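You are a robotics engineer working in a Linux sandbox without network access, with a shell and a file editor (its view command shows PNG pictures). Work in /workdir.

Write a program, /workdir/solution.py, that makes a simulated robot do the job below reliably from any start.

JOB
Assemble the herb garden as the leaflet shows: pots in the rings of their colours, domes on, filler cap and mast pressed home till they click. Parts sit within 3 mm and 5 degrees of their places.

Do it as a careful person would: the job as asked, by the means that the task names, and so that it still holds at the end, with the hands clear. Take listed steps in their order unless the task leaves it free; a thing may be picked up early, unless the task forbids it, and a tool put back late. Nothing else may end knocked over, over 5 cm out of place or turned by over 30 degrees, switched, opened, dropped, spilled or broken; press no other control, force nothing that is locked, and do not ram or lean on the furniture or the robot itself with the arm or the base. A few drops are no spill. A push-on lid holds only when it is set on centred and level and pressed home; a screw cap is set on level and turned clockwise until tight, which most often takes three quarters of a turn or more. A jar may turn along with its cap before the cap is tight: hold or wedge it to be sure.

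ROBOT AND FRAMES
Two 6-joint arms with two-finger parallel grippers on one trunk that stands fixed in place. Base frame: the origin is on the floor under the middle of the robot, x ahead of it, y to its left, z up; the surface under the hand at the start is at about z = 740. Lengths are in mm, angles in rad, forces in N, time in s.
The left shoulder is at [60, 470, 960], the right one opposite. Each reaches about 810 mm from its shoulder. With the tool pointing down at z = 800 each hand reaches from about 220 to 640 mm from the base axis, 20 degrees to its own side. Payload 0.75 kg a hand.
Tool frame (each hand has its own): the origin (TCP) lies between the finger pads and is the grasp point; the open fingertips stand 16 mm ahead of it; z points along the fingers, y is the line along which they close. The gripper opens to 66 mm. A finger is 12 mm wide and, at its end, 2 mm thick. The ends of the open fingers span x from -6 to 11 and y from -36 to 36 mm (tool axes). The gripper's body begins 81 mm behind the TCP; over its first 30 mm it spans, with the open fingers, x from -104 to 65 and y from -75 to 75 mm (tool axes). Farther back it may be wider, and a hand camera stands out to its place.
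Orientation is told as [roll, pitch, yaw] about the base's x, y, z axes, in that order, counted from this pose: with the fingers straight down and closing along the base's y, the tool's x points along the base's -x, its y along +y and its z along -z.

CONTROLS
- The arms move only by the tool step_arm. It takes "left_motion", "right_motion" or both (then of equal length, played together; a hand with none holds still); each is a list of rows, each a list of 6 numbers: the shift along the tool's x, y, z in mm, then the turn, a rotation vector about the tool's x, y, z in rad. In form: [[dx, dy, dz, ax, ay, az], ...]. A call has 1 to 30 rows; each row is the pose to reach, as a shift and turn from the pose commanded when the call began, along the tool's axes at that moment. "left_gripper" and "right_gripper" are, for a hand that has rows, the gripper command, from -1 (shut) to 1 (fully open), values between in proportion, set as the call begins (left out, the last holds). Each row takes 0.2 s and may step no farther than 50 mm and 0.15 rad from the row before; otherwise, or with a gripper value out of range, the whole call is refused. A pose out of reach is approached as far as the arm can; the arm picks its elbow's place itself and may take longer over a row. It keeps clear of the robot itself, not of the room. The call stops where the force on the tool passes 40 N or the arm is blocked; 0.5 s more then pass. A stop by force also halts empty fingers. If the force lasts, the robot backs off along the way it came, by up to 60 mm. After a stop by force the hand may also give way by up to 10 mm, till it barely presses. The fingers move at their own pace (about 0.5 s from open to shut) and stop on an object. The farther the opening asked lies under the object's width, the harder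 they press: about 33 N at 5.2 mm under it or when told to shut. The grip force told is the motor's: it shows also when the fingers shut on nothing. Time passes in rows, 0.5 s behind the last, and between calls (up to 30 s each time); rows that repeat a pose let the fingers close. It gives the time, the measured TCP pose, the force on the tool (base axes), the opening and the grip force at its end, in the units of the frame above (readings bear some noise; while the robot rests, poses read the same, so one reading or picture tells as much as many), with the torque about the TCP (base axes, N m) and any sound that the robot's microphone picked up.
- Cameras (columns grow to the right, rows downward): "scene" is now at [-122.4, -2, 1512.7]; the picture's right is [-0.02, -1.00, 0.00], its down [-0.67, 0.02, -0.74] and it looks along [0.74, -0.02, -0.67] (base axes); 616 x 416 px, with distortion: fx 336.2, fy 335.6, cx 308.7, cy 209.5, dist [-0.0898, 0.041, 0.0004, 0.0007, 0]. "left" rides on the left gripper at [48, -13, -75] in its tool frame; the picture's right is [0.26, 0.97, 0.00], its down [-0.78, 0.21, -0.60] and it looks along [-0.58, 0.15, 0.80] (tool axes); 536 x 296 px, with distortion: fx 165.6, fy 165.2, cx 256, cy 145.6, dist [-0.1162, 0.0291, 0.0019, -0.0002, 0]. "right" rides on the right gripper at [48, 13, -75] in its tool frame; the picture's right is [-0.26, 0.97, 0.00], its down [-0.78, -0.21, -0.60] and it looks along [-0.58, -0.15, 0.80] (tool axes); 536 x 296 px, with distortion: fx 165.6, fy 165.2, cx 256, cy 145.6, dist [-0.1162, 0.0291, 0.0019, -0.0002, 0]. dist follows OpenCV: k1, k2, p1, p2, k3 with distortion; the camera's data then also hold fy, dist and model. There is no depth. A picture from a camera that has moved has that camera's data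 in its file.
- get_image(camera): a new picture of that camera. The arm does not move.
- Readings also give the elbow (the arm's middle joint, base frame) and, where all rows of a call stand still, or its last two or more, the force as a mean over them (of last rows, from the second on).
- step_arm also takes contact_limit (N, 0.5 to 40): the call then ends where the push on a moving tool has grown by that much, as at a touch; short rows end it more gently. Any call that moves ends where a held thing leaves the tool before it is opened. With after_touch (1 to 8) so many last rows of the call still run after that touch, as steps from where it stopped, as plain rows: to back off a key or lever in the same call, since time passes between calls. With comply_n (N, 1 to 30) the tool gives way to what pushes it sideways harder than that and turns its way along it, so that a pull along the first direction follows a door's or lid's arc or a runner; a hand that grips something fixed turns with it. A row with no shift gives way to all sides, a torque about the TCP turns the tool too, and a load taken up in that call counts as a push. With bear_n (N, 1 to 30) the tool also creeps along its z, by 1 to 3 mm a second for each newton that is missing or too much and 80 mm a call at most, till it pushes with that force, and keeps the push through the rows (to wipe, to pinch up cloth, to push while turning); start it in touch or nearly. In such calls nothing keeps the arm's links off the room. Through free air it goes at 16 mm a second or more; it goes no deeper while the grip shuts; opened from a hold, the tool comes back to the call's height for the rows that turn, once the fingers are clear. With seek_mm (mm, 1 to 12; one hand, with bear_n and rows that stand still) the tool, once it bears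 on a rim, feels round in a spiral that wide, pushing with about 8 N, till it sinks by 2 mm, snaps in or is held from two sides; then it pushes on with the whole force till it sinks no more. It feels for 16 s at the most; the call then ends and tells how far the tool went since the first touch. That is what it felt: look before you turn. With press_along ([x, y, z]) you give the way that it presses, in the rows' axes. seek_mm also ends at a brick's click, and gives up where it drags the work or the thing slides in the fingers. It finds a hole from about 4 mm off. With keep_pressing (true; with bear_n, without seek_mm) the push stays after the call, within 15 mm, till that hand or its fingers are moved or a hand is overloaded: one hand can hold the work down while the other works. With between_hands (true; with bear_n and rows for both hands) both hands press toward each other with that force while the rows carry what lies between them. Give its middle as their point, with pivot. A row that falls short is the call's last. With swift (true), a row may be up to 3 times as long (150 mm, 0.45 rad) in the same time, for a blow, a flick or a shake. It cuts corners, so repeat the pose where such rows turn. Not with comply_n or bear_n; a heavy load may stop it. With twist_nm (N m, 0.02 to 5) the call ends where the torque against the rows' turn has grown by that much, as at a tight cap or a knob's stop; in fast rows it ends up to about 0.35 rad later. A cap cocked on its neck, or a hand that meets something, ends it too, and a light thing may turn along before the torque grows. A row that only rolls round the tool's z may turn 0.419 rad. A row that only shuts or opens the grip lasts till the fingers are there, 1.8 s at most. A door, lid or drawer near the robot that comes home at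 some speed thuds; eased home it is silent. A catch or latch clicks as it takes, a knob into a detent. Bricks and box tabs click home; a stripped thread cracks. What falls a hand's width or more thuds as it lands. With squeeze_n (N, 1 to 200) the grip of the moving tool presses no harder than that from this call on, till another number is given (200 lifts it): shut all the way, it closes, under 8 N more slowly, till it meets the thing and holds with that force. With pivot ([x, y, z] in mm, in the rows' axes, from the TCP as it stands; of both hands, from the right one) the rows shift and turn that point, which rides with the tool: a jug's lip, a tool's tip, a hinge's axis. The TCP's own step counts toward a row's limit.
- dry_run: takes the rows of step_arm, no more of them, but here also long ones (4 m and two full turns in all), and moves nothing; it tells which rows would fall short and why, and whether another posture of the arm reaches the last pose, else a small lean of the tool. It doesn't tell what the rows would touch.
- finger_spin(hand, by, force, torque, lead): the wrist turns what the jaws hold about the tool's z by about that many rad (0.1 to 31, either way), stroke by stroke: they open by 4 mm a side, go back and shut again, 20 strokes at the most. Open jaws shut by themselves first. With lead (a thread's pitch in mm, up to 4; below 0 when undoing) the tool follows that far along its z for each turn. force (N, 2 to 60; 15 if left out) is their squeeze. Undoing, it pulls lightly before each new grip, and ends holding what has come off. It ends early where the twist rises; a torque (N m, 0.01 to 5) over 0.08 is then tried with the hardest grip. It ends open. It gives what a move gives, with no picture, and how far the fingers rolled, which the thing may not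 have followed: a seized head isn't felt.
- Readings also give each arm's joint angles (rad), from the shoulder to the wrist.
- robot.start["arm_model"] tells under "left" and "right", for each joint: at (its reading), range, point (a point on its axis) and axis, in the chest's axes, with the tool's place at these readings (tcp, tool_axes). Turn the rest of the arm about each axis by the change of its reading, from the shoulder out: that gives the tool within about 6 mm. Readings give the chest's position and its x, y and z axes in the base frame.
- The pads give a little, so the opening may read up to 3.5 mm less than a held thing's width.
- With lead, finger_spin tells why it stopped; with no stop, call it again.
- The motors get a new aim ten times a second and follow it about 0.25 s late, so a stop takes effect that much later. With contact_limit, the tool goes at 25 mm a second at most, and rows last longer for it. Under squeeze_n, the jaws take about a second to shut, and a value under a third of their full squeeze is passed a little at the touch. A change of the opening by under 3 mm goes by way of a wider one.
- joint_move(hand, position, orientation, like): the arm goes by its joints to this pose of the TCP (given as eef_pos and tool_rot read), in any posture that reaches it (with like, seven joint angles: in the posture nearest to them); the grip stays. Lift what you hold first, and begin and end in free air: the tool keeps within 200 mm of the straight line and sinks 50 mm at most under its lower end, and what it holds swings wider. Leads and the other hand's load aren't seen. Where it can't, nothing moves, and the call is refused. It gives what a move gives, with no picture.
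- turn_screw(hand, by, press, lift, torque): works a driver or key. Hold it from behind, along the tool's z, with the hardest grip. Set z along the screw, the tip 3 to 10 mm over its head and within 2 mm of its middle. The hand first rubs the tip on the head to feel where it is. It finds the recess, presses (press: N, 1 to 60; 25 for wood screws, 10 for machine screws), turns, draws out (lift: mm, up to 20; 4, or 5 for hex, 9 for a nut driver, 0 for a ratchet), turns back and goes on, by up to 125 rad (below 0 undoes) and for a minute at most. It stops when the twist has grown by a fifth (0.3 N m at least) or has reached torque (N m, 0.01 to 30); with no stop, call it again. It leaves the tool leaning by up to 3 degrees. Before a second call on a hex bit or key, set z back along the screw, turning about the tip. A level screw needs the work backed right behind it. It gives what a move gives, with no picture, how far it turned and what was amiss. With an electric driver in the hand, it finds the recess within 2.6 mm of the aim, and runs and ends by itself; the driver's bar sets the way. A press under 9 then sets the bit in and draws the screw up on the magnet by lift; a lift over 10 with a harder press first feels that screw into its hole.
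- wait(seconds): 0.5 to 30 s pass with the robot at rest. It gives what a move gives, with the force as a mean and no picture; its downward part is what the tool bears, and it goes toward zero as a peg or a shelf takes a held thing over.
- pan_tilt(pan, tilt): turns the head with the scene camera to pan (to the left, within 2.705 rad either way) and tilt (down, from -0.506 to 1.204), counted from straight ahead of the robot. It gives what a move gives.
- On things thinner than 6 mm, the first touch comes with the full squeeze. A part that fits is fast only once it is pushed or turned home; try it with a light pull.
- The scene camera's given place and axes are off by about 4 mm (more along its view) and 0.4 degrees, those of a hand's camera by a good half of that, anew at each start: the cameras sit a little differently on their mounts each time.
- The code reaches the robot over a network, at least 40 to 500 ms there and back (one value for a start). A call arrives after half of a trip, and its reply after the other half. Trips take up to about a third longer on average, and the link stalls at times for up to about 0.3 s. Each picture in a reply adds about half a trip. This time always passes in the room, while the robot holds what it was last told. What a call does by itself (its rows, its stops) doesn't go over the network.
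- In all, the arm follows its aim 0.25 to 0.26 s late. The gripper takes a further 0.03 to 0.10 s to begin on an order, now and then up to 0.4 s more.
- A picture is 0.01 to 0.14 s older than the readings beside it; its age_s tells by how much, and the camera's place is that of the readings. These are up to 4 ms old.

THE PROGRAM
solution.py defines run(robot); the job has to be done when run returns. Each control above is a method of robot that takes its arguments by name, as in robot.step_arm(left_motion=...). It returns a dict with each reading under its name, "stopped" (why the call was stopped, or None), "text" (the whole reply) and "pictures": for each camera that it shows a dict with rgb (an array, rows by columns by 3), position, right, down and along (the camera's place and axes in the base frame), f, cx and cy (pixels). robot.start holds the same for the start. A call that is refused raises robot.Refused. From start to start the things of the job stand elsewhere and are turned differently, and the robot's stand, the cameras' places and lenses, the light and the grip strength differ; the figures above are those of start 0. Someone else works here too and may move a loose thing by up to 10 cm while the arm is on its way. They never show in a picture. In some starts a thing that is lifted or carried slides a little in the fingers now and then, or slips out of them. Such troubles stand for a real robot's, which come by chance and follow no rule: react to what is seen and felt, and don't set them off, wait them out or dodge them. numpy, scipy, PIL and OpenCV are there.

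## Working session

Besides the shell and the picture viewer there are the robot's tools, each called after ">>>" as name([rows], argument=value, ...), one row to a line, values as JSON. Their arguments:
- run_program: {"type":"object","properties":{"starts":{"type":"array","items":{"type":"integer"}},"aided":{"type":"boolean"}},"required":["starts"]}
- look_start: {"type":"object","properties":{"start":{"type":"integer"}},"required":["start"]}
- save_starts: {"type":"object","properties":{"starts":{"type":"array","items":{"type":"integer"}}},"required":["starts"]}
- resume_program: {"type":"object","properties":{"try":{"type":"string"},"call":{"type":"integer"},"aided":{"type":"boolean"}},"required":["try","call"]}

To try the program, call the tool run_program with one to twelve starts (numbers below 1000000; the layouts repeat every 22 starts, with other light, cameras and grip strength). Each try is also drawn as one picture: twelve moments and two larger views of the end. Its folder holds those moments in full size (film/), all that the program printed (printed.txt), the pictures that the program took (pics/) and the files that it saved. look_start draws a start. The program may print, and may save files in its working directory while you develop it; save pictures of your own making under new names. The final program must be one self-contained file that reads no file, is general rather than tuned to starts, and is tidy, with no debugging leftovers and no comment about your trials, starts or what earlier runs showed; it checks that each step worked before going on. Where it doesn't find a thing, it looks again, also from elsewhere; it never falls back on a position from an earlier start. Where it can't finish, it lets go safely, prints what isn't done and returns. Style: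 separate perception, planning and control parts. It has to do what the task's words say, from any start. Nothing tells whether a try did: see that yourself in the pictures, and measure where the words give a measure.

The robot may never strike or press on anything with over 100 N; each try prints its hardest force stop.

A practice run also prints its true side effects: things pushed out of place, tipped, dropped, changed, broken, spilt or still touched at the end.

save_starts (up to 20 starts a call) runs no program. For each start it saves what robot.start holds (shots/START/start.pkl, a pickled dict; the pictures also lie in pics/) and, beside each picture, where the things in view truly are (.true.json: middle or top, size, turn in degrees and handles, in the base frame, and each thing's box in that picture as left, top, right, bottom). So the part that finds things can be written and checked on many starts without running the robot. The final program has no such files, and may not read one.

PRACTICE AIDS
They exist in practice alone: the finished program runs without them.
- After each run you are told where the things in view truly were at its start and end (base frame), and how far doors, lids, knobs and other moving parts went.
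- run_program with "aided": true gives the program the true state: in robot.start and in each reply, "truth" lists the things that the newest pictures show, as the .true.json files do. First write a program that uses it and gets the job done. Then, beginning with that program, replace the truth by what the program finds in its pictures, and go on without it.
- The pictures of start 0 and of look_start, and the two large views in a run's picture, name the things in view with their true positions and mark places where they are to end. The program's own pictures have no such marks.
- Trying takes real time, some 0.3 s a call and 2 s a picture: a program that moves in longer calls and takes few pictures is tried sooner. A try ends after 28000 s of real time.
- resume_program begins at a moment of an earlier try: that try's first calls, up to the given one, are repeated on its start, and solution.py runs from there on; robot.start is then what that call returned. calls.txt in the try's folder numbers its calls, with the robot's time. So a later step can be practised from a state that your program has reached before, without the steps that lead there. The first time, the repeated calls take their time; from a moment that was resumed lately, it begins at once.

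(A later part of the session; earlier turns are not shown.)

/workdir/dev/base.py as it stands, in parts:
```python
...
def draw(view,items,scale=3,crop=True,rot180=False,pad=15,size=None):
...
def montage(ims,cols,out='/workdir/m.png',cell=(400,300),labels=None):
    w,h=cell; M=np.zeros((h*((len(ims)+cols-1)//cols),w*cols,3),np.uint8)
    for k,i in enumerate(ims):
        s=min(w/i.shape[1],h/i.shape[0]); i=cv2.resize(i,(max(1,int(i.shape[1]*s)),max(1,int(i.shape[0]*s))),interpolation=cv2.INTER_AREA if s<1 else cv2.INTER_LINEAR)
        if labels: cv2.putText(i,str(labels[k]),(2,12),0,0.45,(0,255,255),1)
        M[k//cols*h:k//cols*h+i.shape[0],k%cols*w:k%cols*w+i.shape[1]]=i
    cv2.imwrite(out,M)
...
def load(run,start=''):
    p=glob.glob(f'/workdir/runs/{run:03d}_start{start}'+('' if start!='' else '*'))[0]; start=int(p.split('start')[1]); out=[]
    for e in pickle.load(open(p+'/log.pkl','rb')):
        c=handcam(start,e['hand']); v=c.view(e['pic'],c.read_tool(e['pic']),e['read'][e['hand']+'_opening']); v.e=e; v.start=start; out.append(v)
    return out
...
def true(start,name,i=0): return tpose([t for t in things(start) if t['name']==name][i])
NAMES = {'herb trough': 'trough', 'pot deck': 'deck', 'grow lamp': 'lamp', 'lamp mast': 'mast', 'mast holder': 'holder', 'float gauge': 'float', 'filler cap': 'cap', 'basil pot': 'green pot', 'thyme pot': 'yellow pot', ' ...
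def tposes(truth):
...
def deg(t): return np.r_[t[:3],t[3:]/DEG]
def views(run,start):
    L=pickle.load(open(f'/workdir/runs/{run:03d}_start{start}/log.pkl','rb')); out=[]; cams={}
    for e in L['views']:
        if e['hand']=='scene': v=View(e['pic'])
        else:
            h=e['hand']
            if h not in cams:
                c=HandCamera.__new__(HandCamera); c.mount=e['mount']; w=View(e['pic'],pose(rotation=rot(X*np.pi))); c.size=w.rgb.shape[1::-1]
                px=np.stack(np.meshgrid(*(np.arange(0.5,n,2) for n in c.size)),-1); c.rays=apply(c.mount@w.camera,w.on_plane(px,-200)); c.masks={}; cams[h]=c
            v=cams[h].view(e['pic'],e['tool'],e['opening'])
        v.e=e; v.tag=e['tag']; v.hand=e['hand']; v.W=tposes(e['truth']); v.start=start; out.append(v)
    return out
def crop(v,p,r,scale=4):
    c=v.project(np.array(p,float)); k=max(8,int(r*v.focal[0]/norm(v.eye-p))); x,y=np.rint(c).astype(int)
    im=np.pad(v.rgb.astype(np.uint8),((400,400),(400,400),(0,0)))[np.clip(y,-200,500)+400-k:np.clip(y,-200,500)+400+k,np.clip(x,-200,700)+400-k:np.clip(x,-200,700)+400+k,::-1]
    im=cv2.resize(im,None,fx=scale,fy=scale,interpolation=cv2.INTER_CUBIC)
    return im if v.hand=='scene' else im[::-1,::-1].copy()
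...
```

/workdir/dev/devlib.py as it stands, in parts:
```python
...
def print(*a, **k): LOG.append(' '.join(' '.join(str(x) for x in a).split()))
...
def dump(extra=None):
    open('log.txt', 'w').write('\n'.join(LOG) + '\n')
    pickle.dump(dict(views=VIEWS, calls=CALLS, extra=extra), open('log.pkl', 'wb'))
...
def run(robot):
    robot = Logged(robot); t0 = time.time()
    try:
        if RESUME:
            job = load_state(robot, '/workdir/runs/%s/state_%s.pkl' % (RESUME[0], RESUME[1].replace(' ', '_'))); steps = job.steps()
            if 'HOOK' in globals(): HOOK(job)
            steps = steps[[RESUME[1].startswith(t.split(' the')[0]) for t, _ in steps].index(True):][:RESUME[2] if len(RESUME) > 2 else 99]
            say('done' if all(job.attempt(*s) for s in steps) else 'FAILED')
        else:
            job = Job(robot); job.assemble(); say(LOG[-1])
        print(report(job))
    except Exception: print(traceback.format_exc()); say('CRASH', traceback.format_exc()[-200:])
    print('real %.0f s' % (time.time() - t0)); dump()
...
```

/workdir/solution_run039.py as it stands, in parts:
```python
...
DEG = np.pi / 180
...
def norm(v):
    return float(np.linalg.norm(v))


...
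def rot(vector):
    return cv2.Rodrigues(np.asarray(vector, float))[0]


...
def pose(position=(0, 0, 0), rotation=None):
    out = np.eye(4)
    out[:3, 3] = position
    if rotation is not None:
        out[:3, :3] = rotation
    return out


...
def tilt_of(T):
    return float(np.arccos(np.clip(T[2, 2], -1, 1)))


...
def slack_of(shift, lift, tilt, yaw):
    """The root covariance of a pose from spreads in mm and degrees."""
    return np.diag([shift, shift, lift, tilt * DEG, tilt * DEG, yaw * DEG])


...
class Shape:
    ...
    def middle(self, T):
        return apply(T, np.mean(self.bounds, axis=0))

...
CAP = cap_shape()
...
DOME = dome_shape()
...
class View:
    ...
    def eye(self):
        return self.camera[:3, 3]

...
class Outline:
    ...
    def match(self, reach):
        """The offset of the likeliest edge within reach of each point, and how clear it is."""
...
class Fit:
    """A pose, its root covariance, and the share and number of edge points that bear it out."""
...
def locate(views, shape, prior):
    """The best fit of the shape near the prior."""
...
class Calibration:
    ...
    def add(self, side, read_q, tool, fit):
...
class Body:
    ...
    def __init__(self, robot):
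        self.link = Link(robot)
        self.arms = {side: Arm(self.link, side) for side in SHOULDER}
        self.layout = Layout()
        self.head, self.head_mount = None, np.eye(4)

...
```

View /workdir/runs/039_start509/film.png

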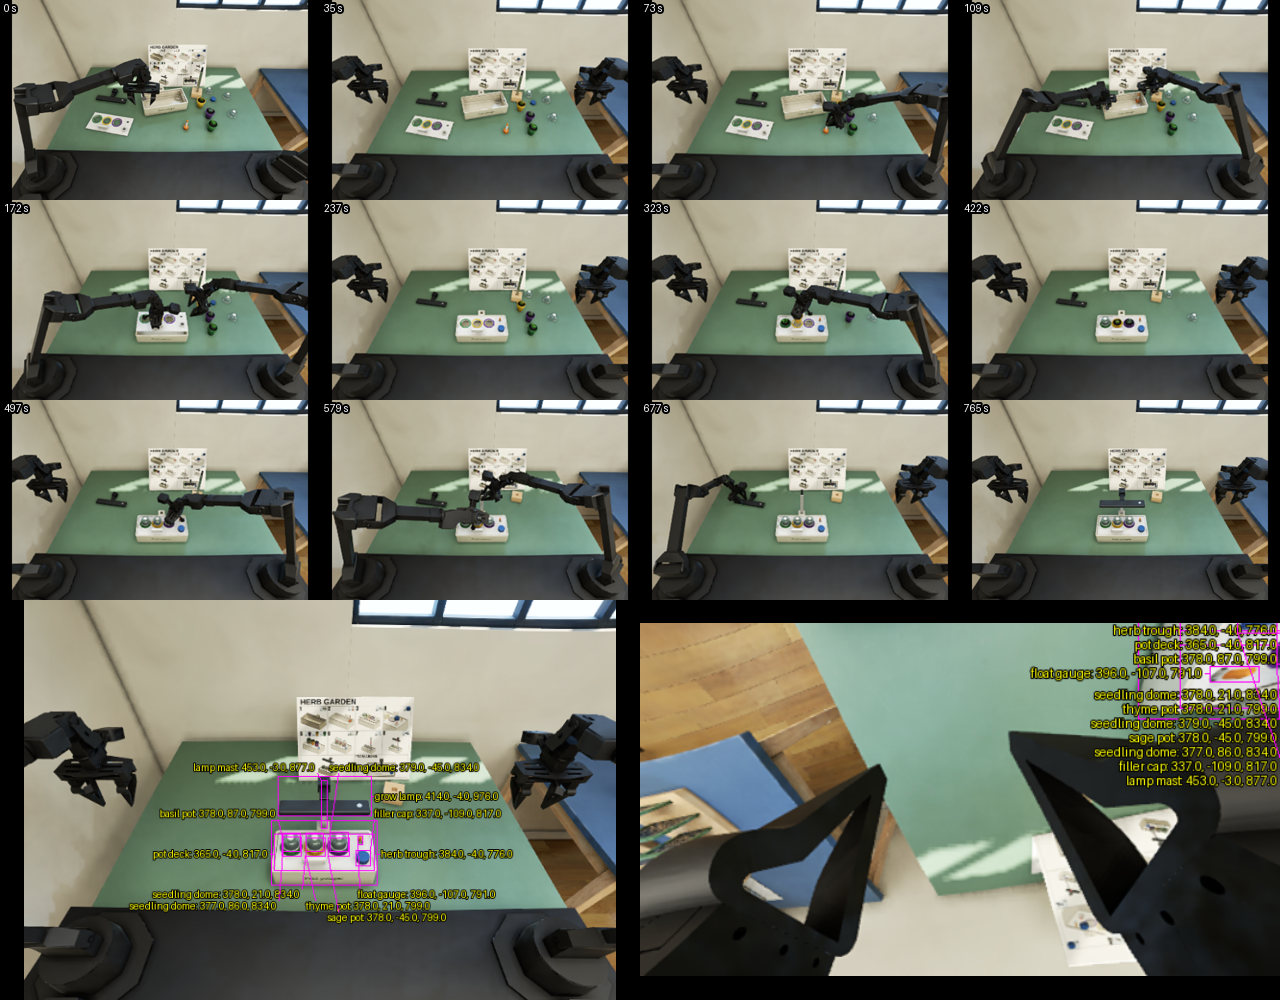

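```bash
cd /workdir/dev; grep -n -i "cap" ../runs/038_start398/log.txt | cut -c1-230 | head -30; grep -n -i "cap" ../runs/038_start397/log.txt | cut -c1-230 | head -24; cat > z3.py <<'E'
from base import *
ims=[];lab=[]
for start,idx in ((398,(92,93,98,99)),(397,(66,67,72,79))):
    V=views(38,start)
    for i in idx:
        v=V[i]; f=[f for f in v.e.get('fits',[]) if f[0]=='cap']
        if not f: continue
        T=max(f,key=lambda f:f[2])[1]
        ims.append(crop(v,CAP.middle(T),35,8)); lab.append(f'{start} {i} {v.hand}')
montage(ims,4,cell=(380,380),labels=lab)
E
python z3.py
```

```text
3:cal [array([-0.1 , -0.52, 0.08, 2.03, -0.44, -0.3 ]), array([-0.93, -0.37, 0.38, 1.26, 1.19, -0.81])] trough 0.88/390 | trough 0.90/330 | trough 0.71/285 | trough 0.84/381 | trough 0.81/307 | trough 0.92/410 | trough 0.76/312 | 
74:== cap: call 211, t=345
75:v89 close_in cap [1.26 1.12 0.26 0.52 0.04 0.2 ] lean 5 cap 0.95/91 | cap 0.92/87 | cap 0.90/87 | cap 0.95/91 | cap 0.94/90
76:v90 holds cap opening 34.3 tilt 0.5 slip [-0.89 -0.28 0.31] 0.5 cap 0.96/67
77:DROPPED cap from [ 421.7 -384.85 826.1 ] [([432.0, -390.0, 748.0], 180)]
78:cap, attempt 1: drop
80:While backing off: the cap has slipped out of the hand
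81:== cap1: call 236, t=375
82:v92 search ['trough', 'holder', 'cap'] missing []
83:v93 search ['cap'] missing []
84:inspected cap [ 426.47 -393.06 748.5 ] (426 -393 740) tilt 0 TRUE [([432.0, -390.0, 748.0], 180)]
85:v98 close_in cap [0.04 1.77 0.58 0.2 0.04 0.16] lean 5 cap 0.88/81 | cap 0.89/84 | cap 0.70/67 | cap 0.88/85 | cap 0.85/82
86:v99 holds cap opening 34.9 tilt 2.5 slip [-0.1 -0.3 0.47] 2.0 cap 0.83/60
87:v100 off [ 1.34 3.42 35.17] rot [-0.3 -0.92 -0.9 ] F [-0.4, 1.4, 2.6] trough 0.96/227 | deck 0.93/137 | cap 0.92/64 TRUE [ 2.07 3.96 34.2 ] tilt 177
88:v101 off [ 1.1 2.21 21.85] rot [-0.11 -0.99 -0.15] F [0.5, 0.5, 2.2] trough 0.96/221 | deck 0.96/168 | cap 0.84/58 TRUE [ 1.28 2.78 21.2 ] tilt 177
89:v102 off [ 1.62 1.75 13.67] rot [-0.48 -0.61 -0.1 ] F [-1.9, -1.3, 1.2] trough 0.96/214 | deck 0.98/176 | cap 0.88/61 TRUE [ 2.26 2.98 13.2 ] tilt 177
90:v103 off [-0.52 1.3 18.22] rot [ 0.21 -0.45 -0.05] F [1.0, 0.3, -2.7] trough 0.97/221 | deck 0.97/177 | cap 0.85/59 TRUE [ 0.29 2.59 17.2 ] tilt 178
91:v104 off [-2.86 2.7 12.86] rot [ 1.36 -1.13 -0.01] F [0.0, -1.0, 13.6] trough 0.96/219 | deck 0.98/183 | cap 0.85/59 TRUE [-1.86 3.19 11.2 ] tilt 179
92:INSERT cap False
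93:v105 off [-1.39 0.94 21.77] rot [ 0.4 -0.84 -0.1 ] F [-0.1, -0.5, -3.3] trough 0.96/220 | deck 0.95/170 | cap 0.86/59 TRUE [-0.69 2.4 20.2 ] tilt 178
94:v106 off [-0.49 -0.8 15.89] rot [-0.08 -0.38 -0.1 ] F [1.5, 1.1, 1.9] trough 0.96/214 | deck 0.99/189 | cap 0.86/60 TRUE [-0.31 0.44 15.2 ] tilt 177
95:v107 off [-3.39 0.54 12.9 ] rot [ 1.58 -1.46 -0.14] F [-2.9, -1.6, 14.0] trough 0.96/214 | deck 0.97/185 | cap 0.85/58 TRUE [-2.46 1.04 11.2 ] tilt 179
96:INSERT cap False
97:v108 off [-0.15 -0.03 22.35] rot [ 0.24 -0.6 -0.06] F [-0.5, -1.1, -2.1] trough 0.96/218 | deck 0.98/178 | cap 0.89/60 TRUE [ 0.68 0.63 21.2 ] tilt 178
98:v109 off [ 0.67 -0.38 16.08] rot [ 0.11 -0.28 -0. ] F [-0.8, -0.8, 0.5] trough 0.96/213 | deck 0.98/187 | cap 0.86/58 TRUE [ 0.68 0.63 15.2 ] tilt 177
99:v110 off [-2.71 1.11 13.17] rot [ 2.13 -1.33 -0.14] F [-2.0, -1.4, 15.3] trough 0.96/216 | deck 0.87/182 | cap 0.88/60 TRUE [-1.67 2.21 11.2 ] tilt 180
100:INSERT cap False
101:v111 off [ 1.91 1.18 21.79] rot [-0.01 -0.35 0.07] F [-2.1, -3.0, -0.5] trough 0.96/216 | deck 0.99/177 | cap 0.86/58 TRUE [ 2.45 1.99 20.2 ] tilt 177
102:v112 off [ 1.58 0.77 16.12] rot [-0.07 -0.12 -0.01] F [0.7, 0.9, 2.1] trough 0.96/212 | deck 0.98/183 | cap 0.87/59 TRUE [ 2.45 1.99 15.2 ] tilt 177
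103:v113 off [-0.93 1.59 13.07] rot [ 1.55 -1.31 -0.12] F [-1.0, -4.3, 14.6] trough 0.96/216 | deck 0.89/182 | cap 0.90/62 TRUE [-0.69 2.4 11.2 ] tilt 180
3:cal [array([ 0.12, -0.34, 0.22, 0.81, 0. , 1.3 ]), array([ 0.34, -0.61, 0.53, -0.01, 0.37, 1.73])] trough 0.93/406 | trough 0.87/324 | trough 0.78/330 | trough 0.90/413 | trough 0.87/321 | trough 0.90/402 | trough 0.79/306 | tro
44:== cap: call 150, t=253
45:v63 close_in cap [0.16 0.2 1.85 0.06 0.17 0.19] lean 5 cap 0.86/80 | cap 0.89/83 | cap 0.94/90
46:v64 holds cap opening 35.2 tilt 0.3 slip [ 0.75 -0.21 -0.15] 0.1 cap 0.92/66
48:DROPPED cap from [ 607.72 -329.19 905.56] [([642.0, -363.0, 757.0], 90)]
49:cap, attempt 1: drop
51:While backing off: the cap has slipped out of the hand
52:== cap1: call 170, t=281
53:v66 search ['trough', 'holder', 'cap'] missing []
54:v67 search ['cap'] missing []
55:inspected cap [ 637.11 -360.16 758. ] (646 -360 758) tilt 90 TRUE [([642.0, -363.0, 757.0], 90)]
56:v72 close_in cap [-0.88 1.24 -0.26 0.07 0.07 0.18] lean 35 cap 0.76/75 | cap 0.72/70 | cap 0.63/60 | cap 0.76/72 | cap 0.74/71
57:v73 holds cap opening 34.3 tilt 88.0 slip [-0.82 0.11 -0.16] 1.8 cap 0.77/52 | cap 0.80/52 | cap 0.64/53
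58:v74 holds cap opening 34.3 tilt 87.7 slip [-0.06 -0.03 0.12] 0.4 cap 0.85/56
59:put down [('cap', '(641 -405 758) tilt 90')] lean 38
60:v79 close_in cap [-0.07 0.22 0.46 -0.3 0.04 0.09] lean 44 cap 0.96/95 | cap 0.87/82 | cap 0.78/74 | cap 0.73/69 | cap 0.69/65
61:v80 holds cap opening 34.9 tilt 91.4 slip [ 0.4 -0.55 -0.31] 1.7 cap 0.89/66
62:v81 off [-1.2 2.9 34.17] rot [-0.38 0.27 0.16] F [0.4, 0.7, 2.6] trough 0.98/171 | deck 0.88/80 | cap 0.80/56 | cap 0.81/57 TRUE [ 2. 1.5 35.2] tilt 180
63:v82 off [ 1.18 -0.73 21.83] rot [0.12 0.19 0.14] F [0.1, 0.0, 2.2] trough 0.80/163 | deck 0.76/64 | cap 0.86/61 TRUE [ 5. -2.5 22.2] tilt 180
64:v83 off [ 1.77 -0.05 14.26] rot [-0.12 -0.18 0.02] F [-2.3, -2.9, 0.9] trough 0.72/159 | deck 0.65/66 | cap 0.84/60 TRUE [ 5. -1.5 15.2] tilt 180
65:v84 off [ 1.22 -1.42 16.38] rot [-0.34 -0.04 0.12] F [1.1, 0.7, -1.7] trough 0.73/161 | deck 0.61/59 | cap 0.82/59 TRUE [ 4. -2.5 17.2] tilt 179
66:v85 off [ 0.97 -0.64 17.3 ] rot [ 0.18 -0.31 0.16] F [-2.1, -1.0, 1.5] trough 0.74/160 | deck 0.63/57 | cap 0.77/57 | cap 0.78/58 TRUE [ 4. -2.5 18.2] tilt 180
67:v86 off [-2.3 1.61 10.9 ] rot [ 0.47 -0.39 0. ] F [-4.0, -4.6, 10.7] trough 0.70/154 | deck 0.60/54 | cap 0.82/60 TRUE [ 1. -0.5 11.2] tilt 180
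68:INSERT cap False
```

View /workdir/m.png

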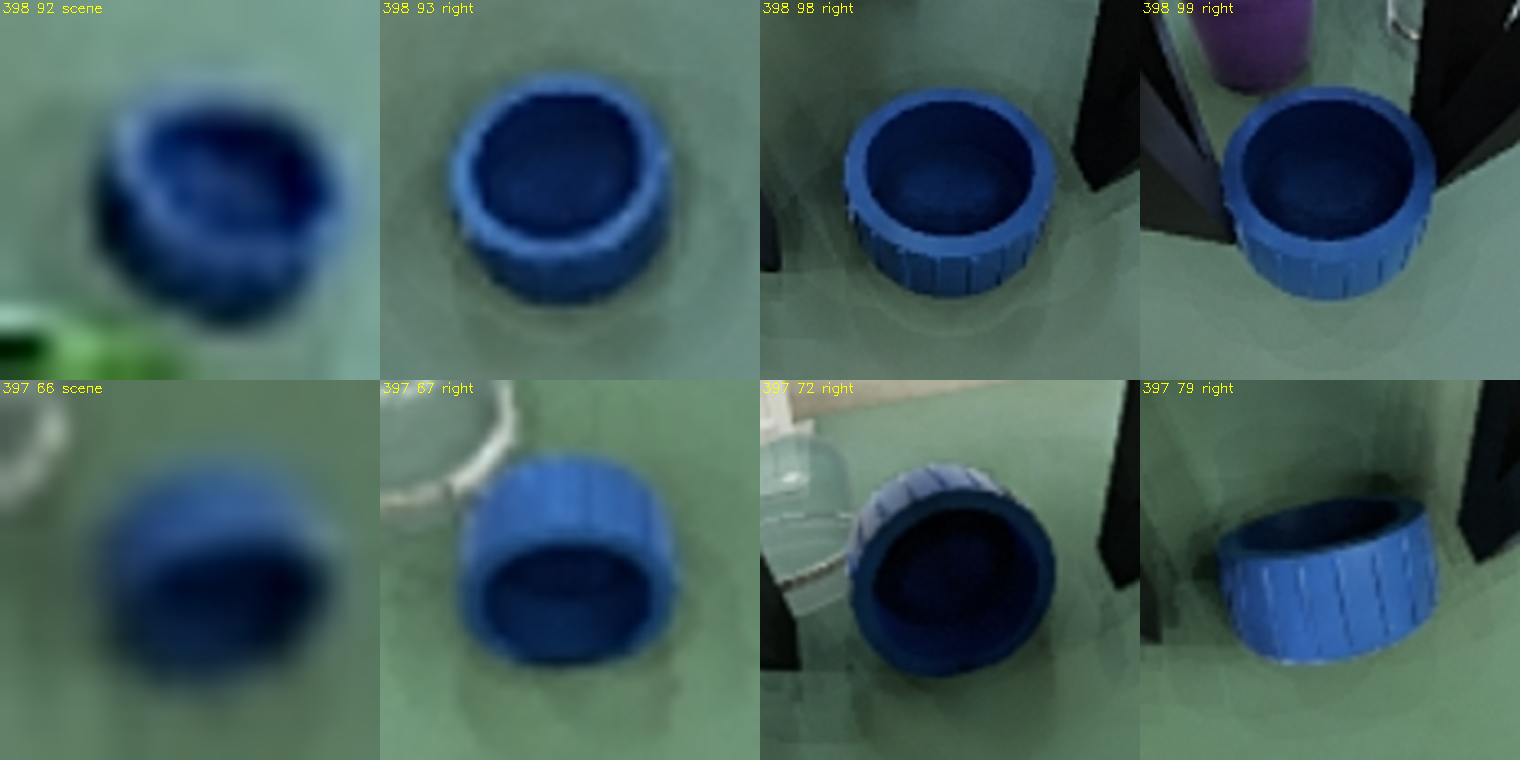

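```bash
cd /workdir/dev; cat > z3.py <<'E'
from base import *
ims=[];lab=[]
for start,idx in ((398,(92,93,98,99)),(397,(66,67,72,79))):
    V=views(38,start)
    for i in idx:
        v=V[i]; f=[f for f in v.e.get('fits',[]) if f[0]=='cap']
        print(start,i,[('%.0f'%(tilt_of(x[1])/DEG),'%.0f'%(np.arctan2(x[1][1,2],x[1][0,2])/DEG),'%.2f'%x[2],x[3]) for x in sorted(f,key=lambda f:-f[2])[:8]])
        T=max(f,key=lambda f:f[2])[1]
        F=T@pose((0,0,17),rot(X*np.pi))
        for n,S in (('same',T),('flip',F)):
            fit=locate([v],CAP,Fit(S,slack_of(2,1,3,3))); print('   ',n,'%.2f'%fit.support,fit.count)
            ims.append(draw(v,[(CAP,fit.T)],8,pad=5)); lab.append(f'{i} {n}')
montage(ims,4,cell=(300,300),labels=lab)
E
python z3.py
```

```text
bash:  5929 Killed                     python z3.py
```

View /workdir/m.png

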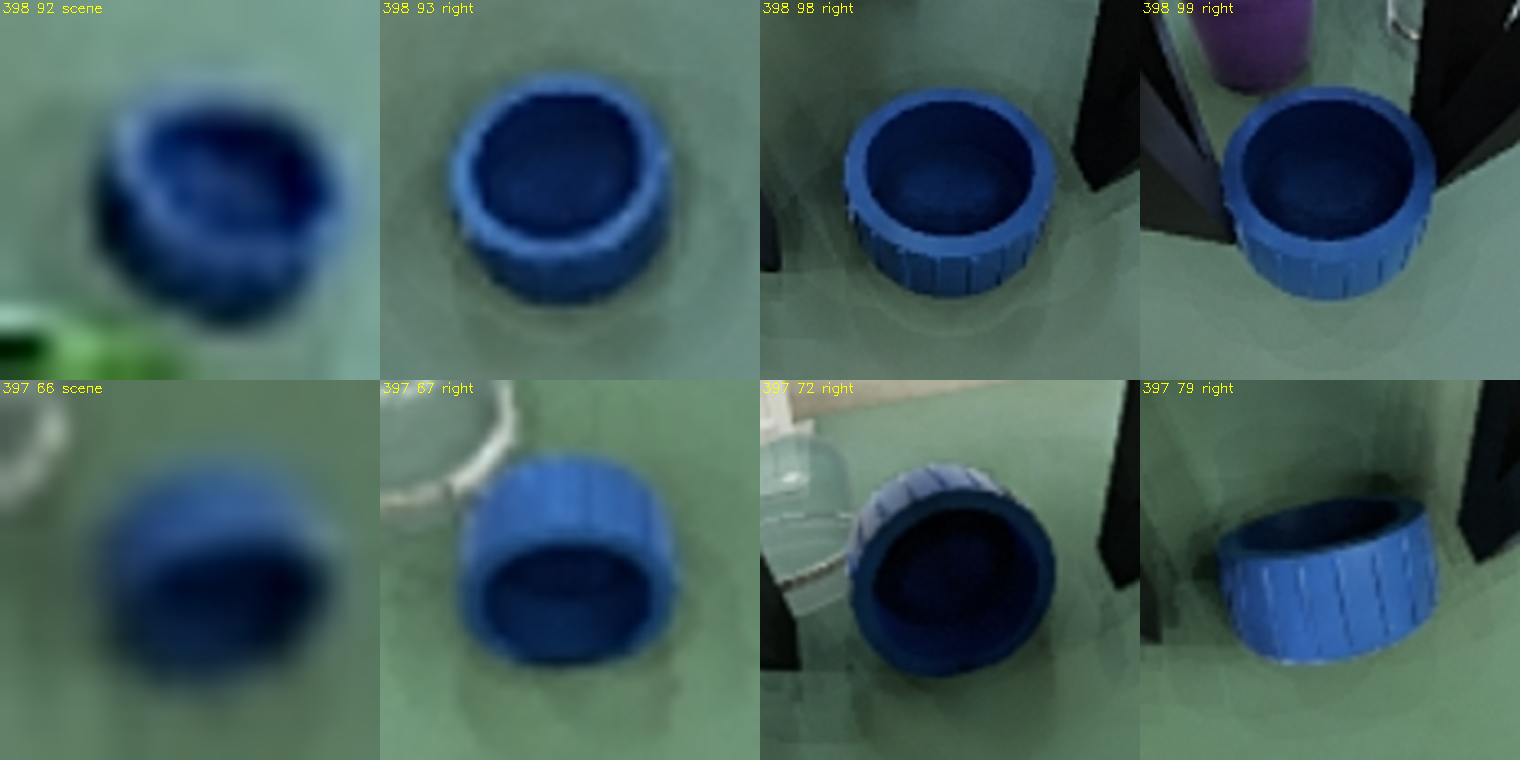

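```bash
cd /workdir/dev; free -m | head -2; df -h /workdir | tail -1; python - <<'E'
s=open('base.py').read()
s=s.replace("def views(run,start):","def views(run,start,only=None):").replace("    for e in L['views']:\n        if e['hand']=='scene'","    for k,e in enumerate(L['views']):\n        if only is not None and k not in only: out.append(None); continue\n        if e['hand']=='scene'")
open('base.py','w').write(s)
E
sed -i 's/V=views(38,start)/V=views(38,start,idx)/' z3.py; python z3.py
```

```text
               total        used        free      shared  buff/cache   available
Mem:            3984         279        3790          13          77        3705
/dev/vda        252G   18G   65G  22% /
398 92 [('0', '131', '0.92', 93), ('90', '149', '0.89', 90), ('90', '135', '0.89', 90), ('90', '164', '0.85', 88), ('90', '120', '0.84', 84), ('180', '-172', '0.84', 112), ('90', '179', '0.80', 82), ('90', '-14', '0.71', 102)]
    same 0.91 92
    flip 0.84 120
398 93 [('0', '180', '0.95', 93), ('180', '28', '0.79', 108), ('90', '127', '0.75', 77), ('90', '130', '0.71', 73), ('90', '146', '0.65', 64), ('90', '179', '0.64', 67), ('90', '-115', '0.61', 61), ('90', '-138', '0.59', 66)]
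    same 0.95 92
    flip 0.82 109
398 98 [('0', '173', '0.85', 82)]
    same 0.92 88
    flip 0.60 71
398 99 [('2', '-164', '0.83', 60)]
    same 0.78 56
    flip 0.67 63
397 66 [('90', '-179', '0.95', 95), ('0', '172', '0.74', 75), ('90', '-14', '0.71', 111), ('90', '-0', '0.70', 111), ('90', '-59', '0.66', 104), ('90', '-45', '0.62', 94), ('90', '-151', '0.59', 61), ('180', '163', '0.50', 80)]
    same 1.00 101
    flip 0.71 113
397 67 [('90', '178', '0.87', 88), ('90', '175', '0.85', 85), ('90', '-171', '0.82', 82), ('0', '-103', '0.80', 80), ('90', '6', '0.61', 98), ('90', '0', '0.60', 99), ('90', '-160', '0.59', 60), ('90', '-6', '0.58', 96)]
    same 0.87 87
    flip 0.70 104
397 72 [('90', '-180', '0.74', 71)]
    same 0.71 68
    flip 0.63 92
397 79 [('89', '-120', '0.69', 65)]
    same 0.71 67
    flip 0.53 68
```

View /workdir/m.png

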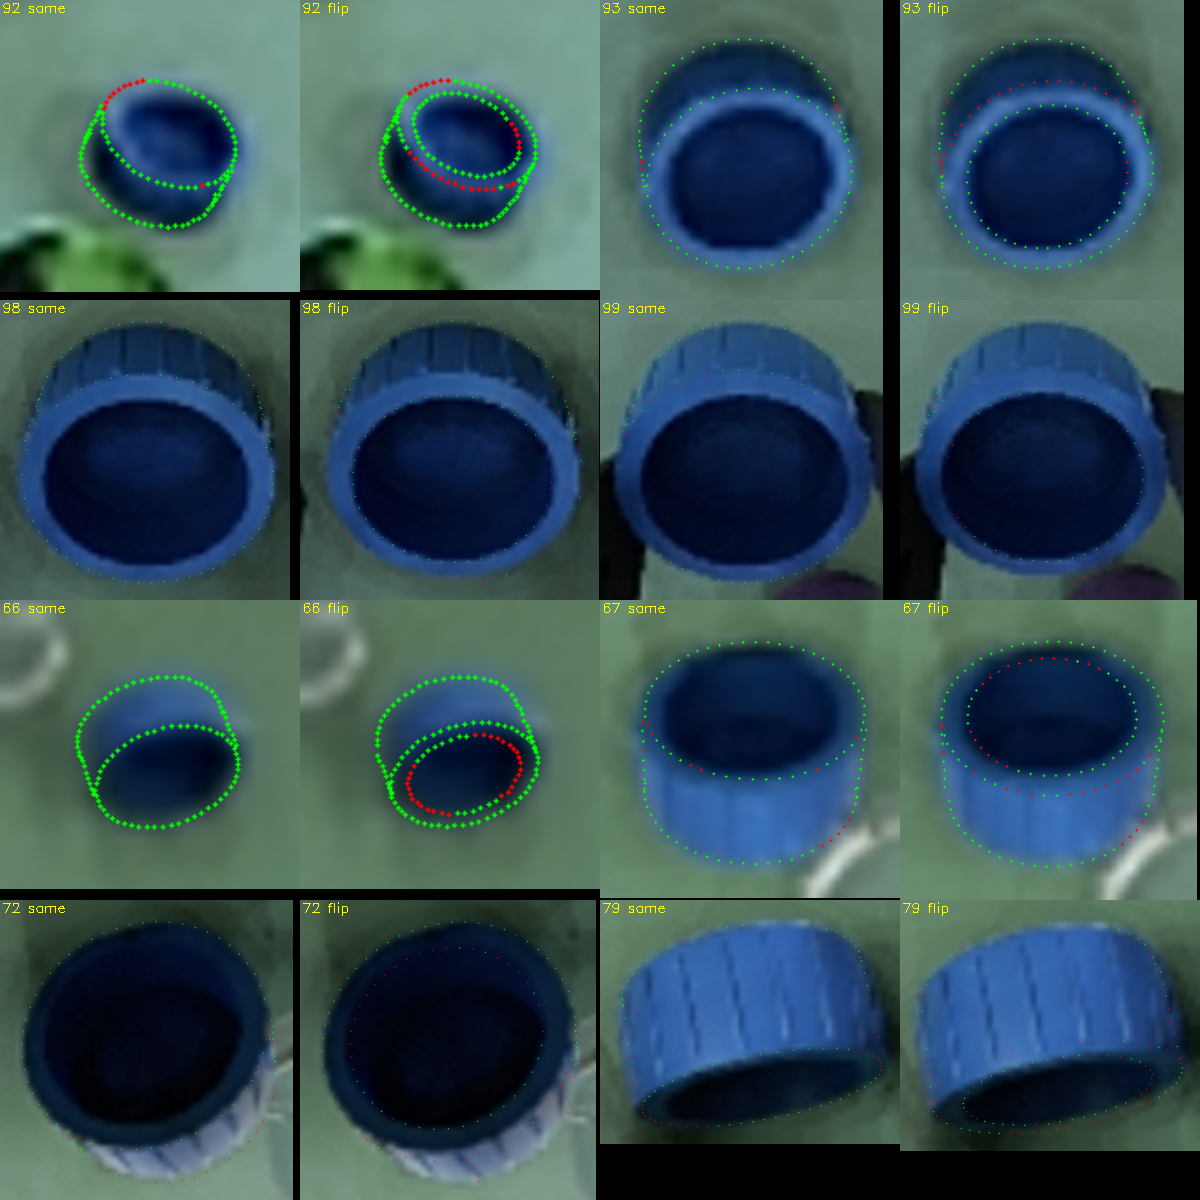

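```bash
cd /workdir/dev; ls; for r in ../runs/0*; do if [ -f $r/log.txt ]; then n=$(grep -c "^inspected" $r/log.txt); [ $n -gt 0 ] && echo -n "$(basename $r):$n "; fi; done; echo; head -20 c1.py c3.py | cut -c1-200
```

```text
base.py
bench1.py
build.sh
c1.py
c2.py
c3.py
cal.pkl
cal1.py
cal2.py
cal3.py
calls.py
cfg.py
devlib.py
e1.py
e2.py
e3.py
e4.py
e5.py
e6.py
e7.py
e_drop.py
e_float.py
e_jam.py
e_mast.py
e_slip.py
e_tuck.py
ed1.py
ed2.py
ed2b.py
ed3.py
ed4.py
ed5.py
ed6.py
ed7.py
ed8.py
ed9.py
ends.pkl
ends.py
explib.py
f1.py
finger.py
finger2.py
geo1.py
geo10.py
geo11.py
geo2.py
geo3.py
geo4.py
geo5.py
geo6.py
geo7.py
geo8.py
geo9.py
jd.py
k1.py
kinfit.py
lag.py
lg.sh
m1.py
p1.py
p2.py
p3.py
p4.py
p5.py
plan1.py
plot.py
q1.py
q10.py
q11.py
q12.py
q13.py
q14.py
q15.py
q16.py
q17.py
q18.py
q19.py
q2.py
q20.py
q21.py
q22.py
q23.py
q24.py
q3.py
q4.py
q5.py
q6.py
q7.py
q8.py
q9.py
r1.py
r2.py
res.sh
rp.py
rp1.py
rp_extract.py
s1.py
s2.py
s3.py
s3.txt
s3sum.py
s4.py
s5.py
s6.py
s7.py
s8.py
shapefit.py
slides.py
sub.py
summ.py
t.py
t1.py
t2.py
t3.py
t4.py
t5.py
t9.py
u1.py
u10.py
u2.py
u3.py
u4.py
u5.py
u6.py
u7.py
u8.py
u9.py
unused.py
vf.py
vp.py
w1.py
w2.py
w3.py
w4.py
w5.py
x1.py
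z1.py
z2.py
z3.py
027_start301:4 027_start302:6 027_start303:5 027_start304:4 027_start305:12 027_start306:2 027_start307:5 027_start308:12 027_start309:12 027_start310:1 027_start311:7 027_start312:1 028_start316:1 028_start319:1 028_start323:1 031_start325:1 031_start333:1 032_start333:1 034_start345:1 035_start369:1 037_start369:5 037_start380:1 037_start382:1 038_start387:10 038_start388:3 038_start389:6 038_start390:11 038_start391:3 038_start392:12 038_start393:14 038_start394:7 038_start395:5 038_start396:9 038_start397:4 038_start398:12 
==> c1.py <==
from base import *
import re
run,start,a,b=map(int,sys.argv[1:5]); d=f'/workdir/runs/{run:03d}_start{start}'; L=pickle.load(open(d+'/log.pkl','rb')); log=open(d+'/log.txt').read()
V=L['views']; tr=[f for f in V[a]['fits'] if f[0]=='trough'][0][1]
p0=None
for i in range(a,b+1):
    e=V[i]; c=L['calls'][e['call']-2]; p=apply(inv(tr)@e['tool'],PINCH); p0=p if p0 is None else p0
    rows=np.array(c['args'].get('right_motion',[[0]*6])); mv=(inv(tr)@e['tool'])[:3,:3]@rows[-1,:3]
    print(i,'cmd move',mv,'tool',p-p0,'q',1000*(e['read_q']-V[a]['read_q']),re.search(r'v%d (.*?) trough'%i,log)[1])

==> c3.py <==
import re,glob,sys,numpy as np
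np.set_printoptions(precision=2,suppress=True,linewidth=200)
for kind in ('pot','dome'):
    A=[];N=[];S=[]
    for r in sys.argv[1:]:
      for f in sorted(glob.glob('/workdir/runs/%03d_*/log.txt'%int(r))):
        for m in re.finditer(r'^== \w+ %s\d?: .*?(?=^== |\Z)'%kind,open(f).read(),re.S|re.M):
            t=m.group(0); o=re.findall(r' off \[(.*?)\]',t); s=re.findall(r'seated \[(.*?)\]',t)
            if o and s and 'True' in t:
                n=len(re.findall(r' off ',t.split('True')[-1])); A.append(np.r_[np.array(o[-1].split(),float),np.array(s[0].split(),float)[:3]]); N.append(n)
                S.append([np.hypot(*np.array(x.split(),float)[:2]) for x in o[len(o)-n-1:]])
    A=np.array(A); print(kind,len(A),'steps',np.bincount(N),'last',A[:,:3].mean(0),A[:,:3].std(0),'seated',A[:,3:].mean(0),A[:,3:].std(0),'diff sd',(A[:,3:]-A[:,:3]).std(0))
    print('  last pct',np.percentile(np.hypot(*A[:,:2].T),(50,80,95,100)),'seated pct',np.percentile(np.hypot(*(A[:,3:5]-A[:,3:5].mean(0)).T),(50,80,95,100)))
```

```bash
cd /workdir/dev; cat > fall_extract.py <<'E'
from base import *
import re,os,gc
out=[]
for d in sorted(glob.glob('/workdir/runs/0*')):
    if not os.path.exists(d+'/log.txt'): continue
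    lines=open(d+'/log.txt').read().split('\n')
    if not any(l.startswith('inspected') for l in lines): continue
    L=pickle.load(open(d+'/log.pkl','rb'))['views']; step=None; seen=set()
    for k,l in enumerate(lines):
        m=re.match('== (.*?):',l)
        if m: step=m[1]
        m=re.match(r'inspected (.*?) \[(.*?)\] .* tilt (\d+) TRUE (.*)',l)
        if m and ' search ' in lines[k-1]:
            name=m[1]; i=int(re.match(r'v(\d+)',lines[k-1])[1]); est=np.array(m[2].split(),float); tr=eval(m[4])
            if not tr: continue
            c,t=min(tr,key=lambda x:norm(x[0]-est))
            if (name,tuple(c),t) in seen: continue
            seen.add((name,tuple(c),t))
            st=pickle.load(open(d+'/state_%s.pkl'%step.replace(' ','_'),'rb'))
            sc=max(j for j in range(i) if L[j]['hand']=='scene')
            later=[]
            for e in L[i+1:i+8]:
                key='seedling dome' if 'dome' in name else [a for a,b in NAMES.items() if b==name][0]
                if e['hand']!='scene' and any(x['name']==key and norm(np.subtract(x['centre'],c))<1.5 and abs(x['tilt']-t)<2 for x in e['truth'] or []) and any(f[0]==name for f in e.get('fits',[])): later.append(e)
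            out.append(dict(run=d[-12:],name=name,i=i,hand=L[i],scene=L[sc],later=later,where=st['layout']['where'],fitted=st['layout']['fitted'],mount=st['body'].get('head_mount',np.eye(4)),centre=c,tilt=t,est=est,est_tilt=int(m[3])))
            print(d[-12:],name,i,c,t,'est',est.round(),m[3],len(later),flush=True)
    del L; gc.collect()
pickle.dump(out,open('falls.pkl','wb'))
E
python fall_extract.py | awk '{printf "%s | ", $0} NR%2==0{print ""}' | sed 's/_start/_/g; s/\.0//g'; ls -la falls.pkl
```

```text
Traceback (most recent call last):
  File "/workdir/dev/fall_extract.py", line 8, in <module>
    L=pickle.load(open(d+'/log.pkl','rb'))['views']; step=None; seen=set()
                  ~~~~^^^^^^^^^^^^^^^^^^^
FileNotFoundError: [Errno 2] No such file or directory: '/workdir/runs/027_start301/log.pkl'
ls: cannot access 'falls.pkl': No such file or directory
```

```bash
cd /workdir/dev; sed -i "s#if not os.path.exists(d+'/log.txt'): continue#if not os.path.exists(d+'/log.txt') or not os.path.exists(d+'/log.pkl'): continue#" fall_extract.py; python fall_extract.py | awk '{printf "%s | ", $0} NR%2==0{print ""}' | sed 's/_start/_/g; s/\.0//g'; ls -la falls.pkl; ls ../runs/027_start305 | head -30 | tr '\n' ' '; ls ../runs/027_start305/pics | wc -l;  ls ../runs/027_start305/pics | head -5; ls -la ../runs/038*/log.pkl | wc -l
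```

```text
034_345 lamp 186 [464, 388, 755] 0 est [465. 390. 755.] 0 4 | 035_369 lamp 193 [672, 283, 755] 0 est [680. 273. 755.] 0 4 | 
037_369 lamp 181 [803, 263, 755] 0 est [812. 251. 755.] 0 3 | 037_380 purple pot 96 [483, -391, 766] 80 est [ 479. -395.  766.] 80 5 | 
037_382 deck 39 [447, 334, 755] 0 est [440. 336. 755.] 0 4 | 038_387 float 19 [421, -157, 755] 90 est [ 418. -155.  755.] 90 3 | 
038_387 cap 59 [321, -532, 748] 0 est [ 320. -532.  748.] 0 3 | 038_387 yellow pot 93 [487, -330, 766] 80 est [ 486. -329.  766.] 80 4 | 
038_387 mast 165 [611, -193, 748] 90 est [ 608. -190.  748.] 90 5 | 038_387 mast 179 [419, -367, 748] 90 est [ 412. -375.  748.] 90 4 | 
038_387 lamp 242 [638, 364, 755] 0 est [635. 366. 755.] 0 4 | 038_388 yellow dome 136 [553, -290, 761] 0 est [ 545. -298.  766.] 0 0 | 
038_388 lamp 234 [717, 286, 755] 0 est [722. 276. 755.] 0 5 | 038_388 lamp 241 [715, 287, 755] 0 est [720. 276. 755.] 0 5 | 
038_389 cap 53 [481, -340, 748] 180 est [ 486. -337.  748.] 180 3 | 038_389 purple pot 179 [363, -177, 777] 0 est [ 367. -175.  778.] 0 5 | 
038_389 yellow dome 247 [500, -158, 761] 0 est [ 504. -154.  766.] 0 0 | 038_389 mast 309 [526, -302, 748] 90 est [ 531. -298.  748.] 90 4 | 
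038_389 mast 389 [631, -416, 855] 0 est [ 638. -413.  855.] 0 5 | 038_389 lamp 447 [466, 391, 755] 0 est [467. 394. 755.] 0 3 | 
038_390 yellow pot 80 [474, -179, 766] 80 est [ 472. -176.  766.] 80 3 | 038_390 yellow dome 133 [780, -391, 761] 180 est [ 788. -402.  764.] 90 0 | 
038_390 purple dome 150 [679, -342, 762] 180 est [ 678. -343.  758.] 180 0 | 038_390 lamp 229 [646, 331, 755] 0 est [642. 331. 755.] 0 4 | 
038_391 yellow pot 139 [429, -187, 766] 80 est [ 428. -191.  766.] 80 3 | 038_391 purple dome 238 [487, -325, 761] 0 est [ 483. -330.  766.] 0 0 | 
038_391 lamp 320 [681, 286, 755] 0 est [687. 277. 755.] 0 3 | 038_392 float 21 [608, -321, 751] 100 est [ 604. -317.  755.] 90 6 | 
038_392 deck 65 [501, 309, 755] 0 est [491. 312. 755.] 0 3 | 038_392 cap 85 [513, -327, 748] 0 est [ 510. -323.  748.] 0 3 | 
038_392 green pot 107 [301, -293, 766] 80 est [ 296. -291.  766.] 80 3 | 038_392 purple pot 145 [673, -306, 765] 80 est [ 672. -301.  766.] 80 5 | 
038_392 green dome 164 [639, -354, 761] 0 est [ 636. -350.  766.] 0 3 | 038_392 mast 302 [663, -88, 748] 90 est [662. -82. 748.] 90 0 | 
038_393 float 19 [507, -293, 751] 100 est [ 509. -296.  751.] 99 3 | 038_393 float 53 [300, 3, 781] 0 est [302.   4. 781.] 0 5 | 
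038_393 yellow pot 167 [437, -165, 766] 80 est [ 438. -166.  766.] 80 3 | 038_393 yellow dome 223 [522, -159, 761] 180 est [ 522. -162.  758.] 180 0 | 
038_393 purple dome 255 [589, -386, 761] 0 est [ 588. -388.  766.] 0 0 | 038_393 mast 277 [654, -254, 863] 0 est [ 655. -256.  863.] 0 4 | 
038_393 mast 286 [696, -204, 748] 90 est [ 698. -206.  748.] 90 3 | 038_394 deck 38 [432, 283, 755] 0 est [423. 289. 755.] 0 3 | 
038_394 cap 60 [494, -291, 758] 86 est [ 495. -287.  758.] 90 5 | 038_394 yellow pot 122 [597, -44, 766] 80 est [596. -36. 766.] 80 3 | 
038_394 green dome 148 [420, -336, 761] 0 est [ 419. -332.  766.] 0 4 | 038_395 deck 44 [441, 337, 755] 0 est [445. 332. 755.] 0 5 | 
038_395 yellow pot 95 [514, -72, 777] 0 est [512. -79. 778.] 0 5 | 038_395 green dome 127 [553, -352, 761] 0 est [ 547. -358.  766.] 0 3 | 
038_395 yellow dome 148 [443, -439, 761] 0 est [ 435. -444.  766.] 0 0 | 038_395 mast 183 [551, -367, 748] 90 est [ 545. -374.  748.] 90 5 | 
038_396 float 19 [428, -87, 751] 100 est [426. -86. 751.] 99 3 | 038_396 green pot 92 [320, -264, 766] 80 est [ 315. -264.  766.] 80 3 | 
038_396 yellow dome 157 [864, -489, 761] 0 est [ 864. -484.  766.] 0 0 | 038_396 mast 186 [595, -181, 748] 90 est [ 609. -171.  748.] 90 5 | 
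038_396 lamp 227 [620, 284, 755] 0 est [617. 285. 755.] 0 3 | 038_397 float 20 [502, -196, 751] 100 est [ 498. -197.  751.] 99 5 | 
038_397 cap 67 [642, -363, 757] 90 est [ 637. -360.  758.] 90 5 | 038_397 cap 142 [417, -224, 748] 180 est [ 411. -227.  748.] 180 4 | 
038_397 cap 188 [294, -233, 757] 90 est [ 288. -237.  758.] 90 3 | 038_398 float 19 [470, -242, 751] 100 est [ 468. -246.  751.] 99 5 | 
038_398 float 28 [331, -193, 755] 90 est [ 329. -193.  755.] 90 5 | 038_398 deck 66 [447, 299, 755] 0 est [450. 296. 755.] 0 3 | 
038_398 cap 93 [432, -390, 748] 180 est [ 426. -393.  748.] 0 5 | 038_398 cap 157 [443, -258, 748] 180 est [ 439. -261.  748.] 180 5 | 
038_398 cap 167 [514, -131, 748] 180 est [ 512. -134.  748.] 0 3 | 038_398 yellow dome 307 [498, -398, 764] 90 est [ 501. -404.  764.] 90 0 | 
038_398 purple dome 344 [354, -568, 761] 0 est [ 347. -570.  766.] 0 0 | -rw-r--r-- 1 agent agent 189060646 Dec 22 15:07 falls.pkl
calls.txt film.png log.txt printed.txt solution.py state_calibration.pkl state_cap.pkl state_deck.pkl state_drawing.pkl state_float.pkl state_float1.pkl state_float2.pkl state_float3.pkl state_float4.pkl state_float5.pkl state_green_dome.pkl state_green_pot.pkl state_mast.pkl state_mast1.pkl state_mast2.pkl state_mast3.pkl state_mast4.pkl state_mast5.pkl state_purple_dome.pkl state_purple_dome1.pkl state_purple_pot.pkl state_purple_pot1.pkl state_yellow_dome.pkl state_yellow_pot.pkl 0
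12ls: cannot access '../runs/027_start305/pics': No such file or directory
ls: cannot access '../runs/027_start305/pics': No such file or directory
```

```bash
cd /workdir/dev; cat > z3.py <<'E'
from base import *
ims=[];lab=[]
for start,idx in ((393,(223,224,225,226)),(398,(307,308)),(390,(150,151,152,153,154,155))):
    V=views(38,start,idx)
    for i in idx:
        v=V[i]; f=[f for f in v.e.get('fits',[]) if 'dome' in f[0]]
        if not f: continue
        b=max(f,key=lambda f:f[2]); T=b[1]
        ims.append(draw(v,[(DOME,T)],6,pad=12)); lab.append(f'{start} {i} %.2f %d tilt %.0f'%(b[2],b[3],tilt_of(T)/DEG))
montage(ims,4,cell=(400,400),labels=lab)
E
python z3.py
```

```text
(no output)
```

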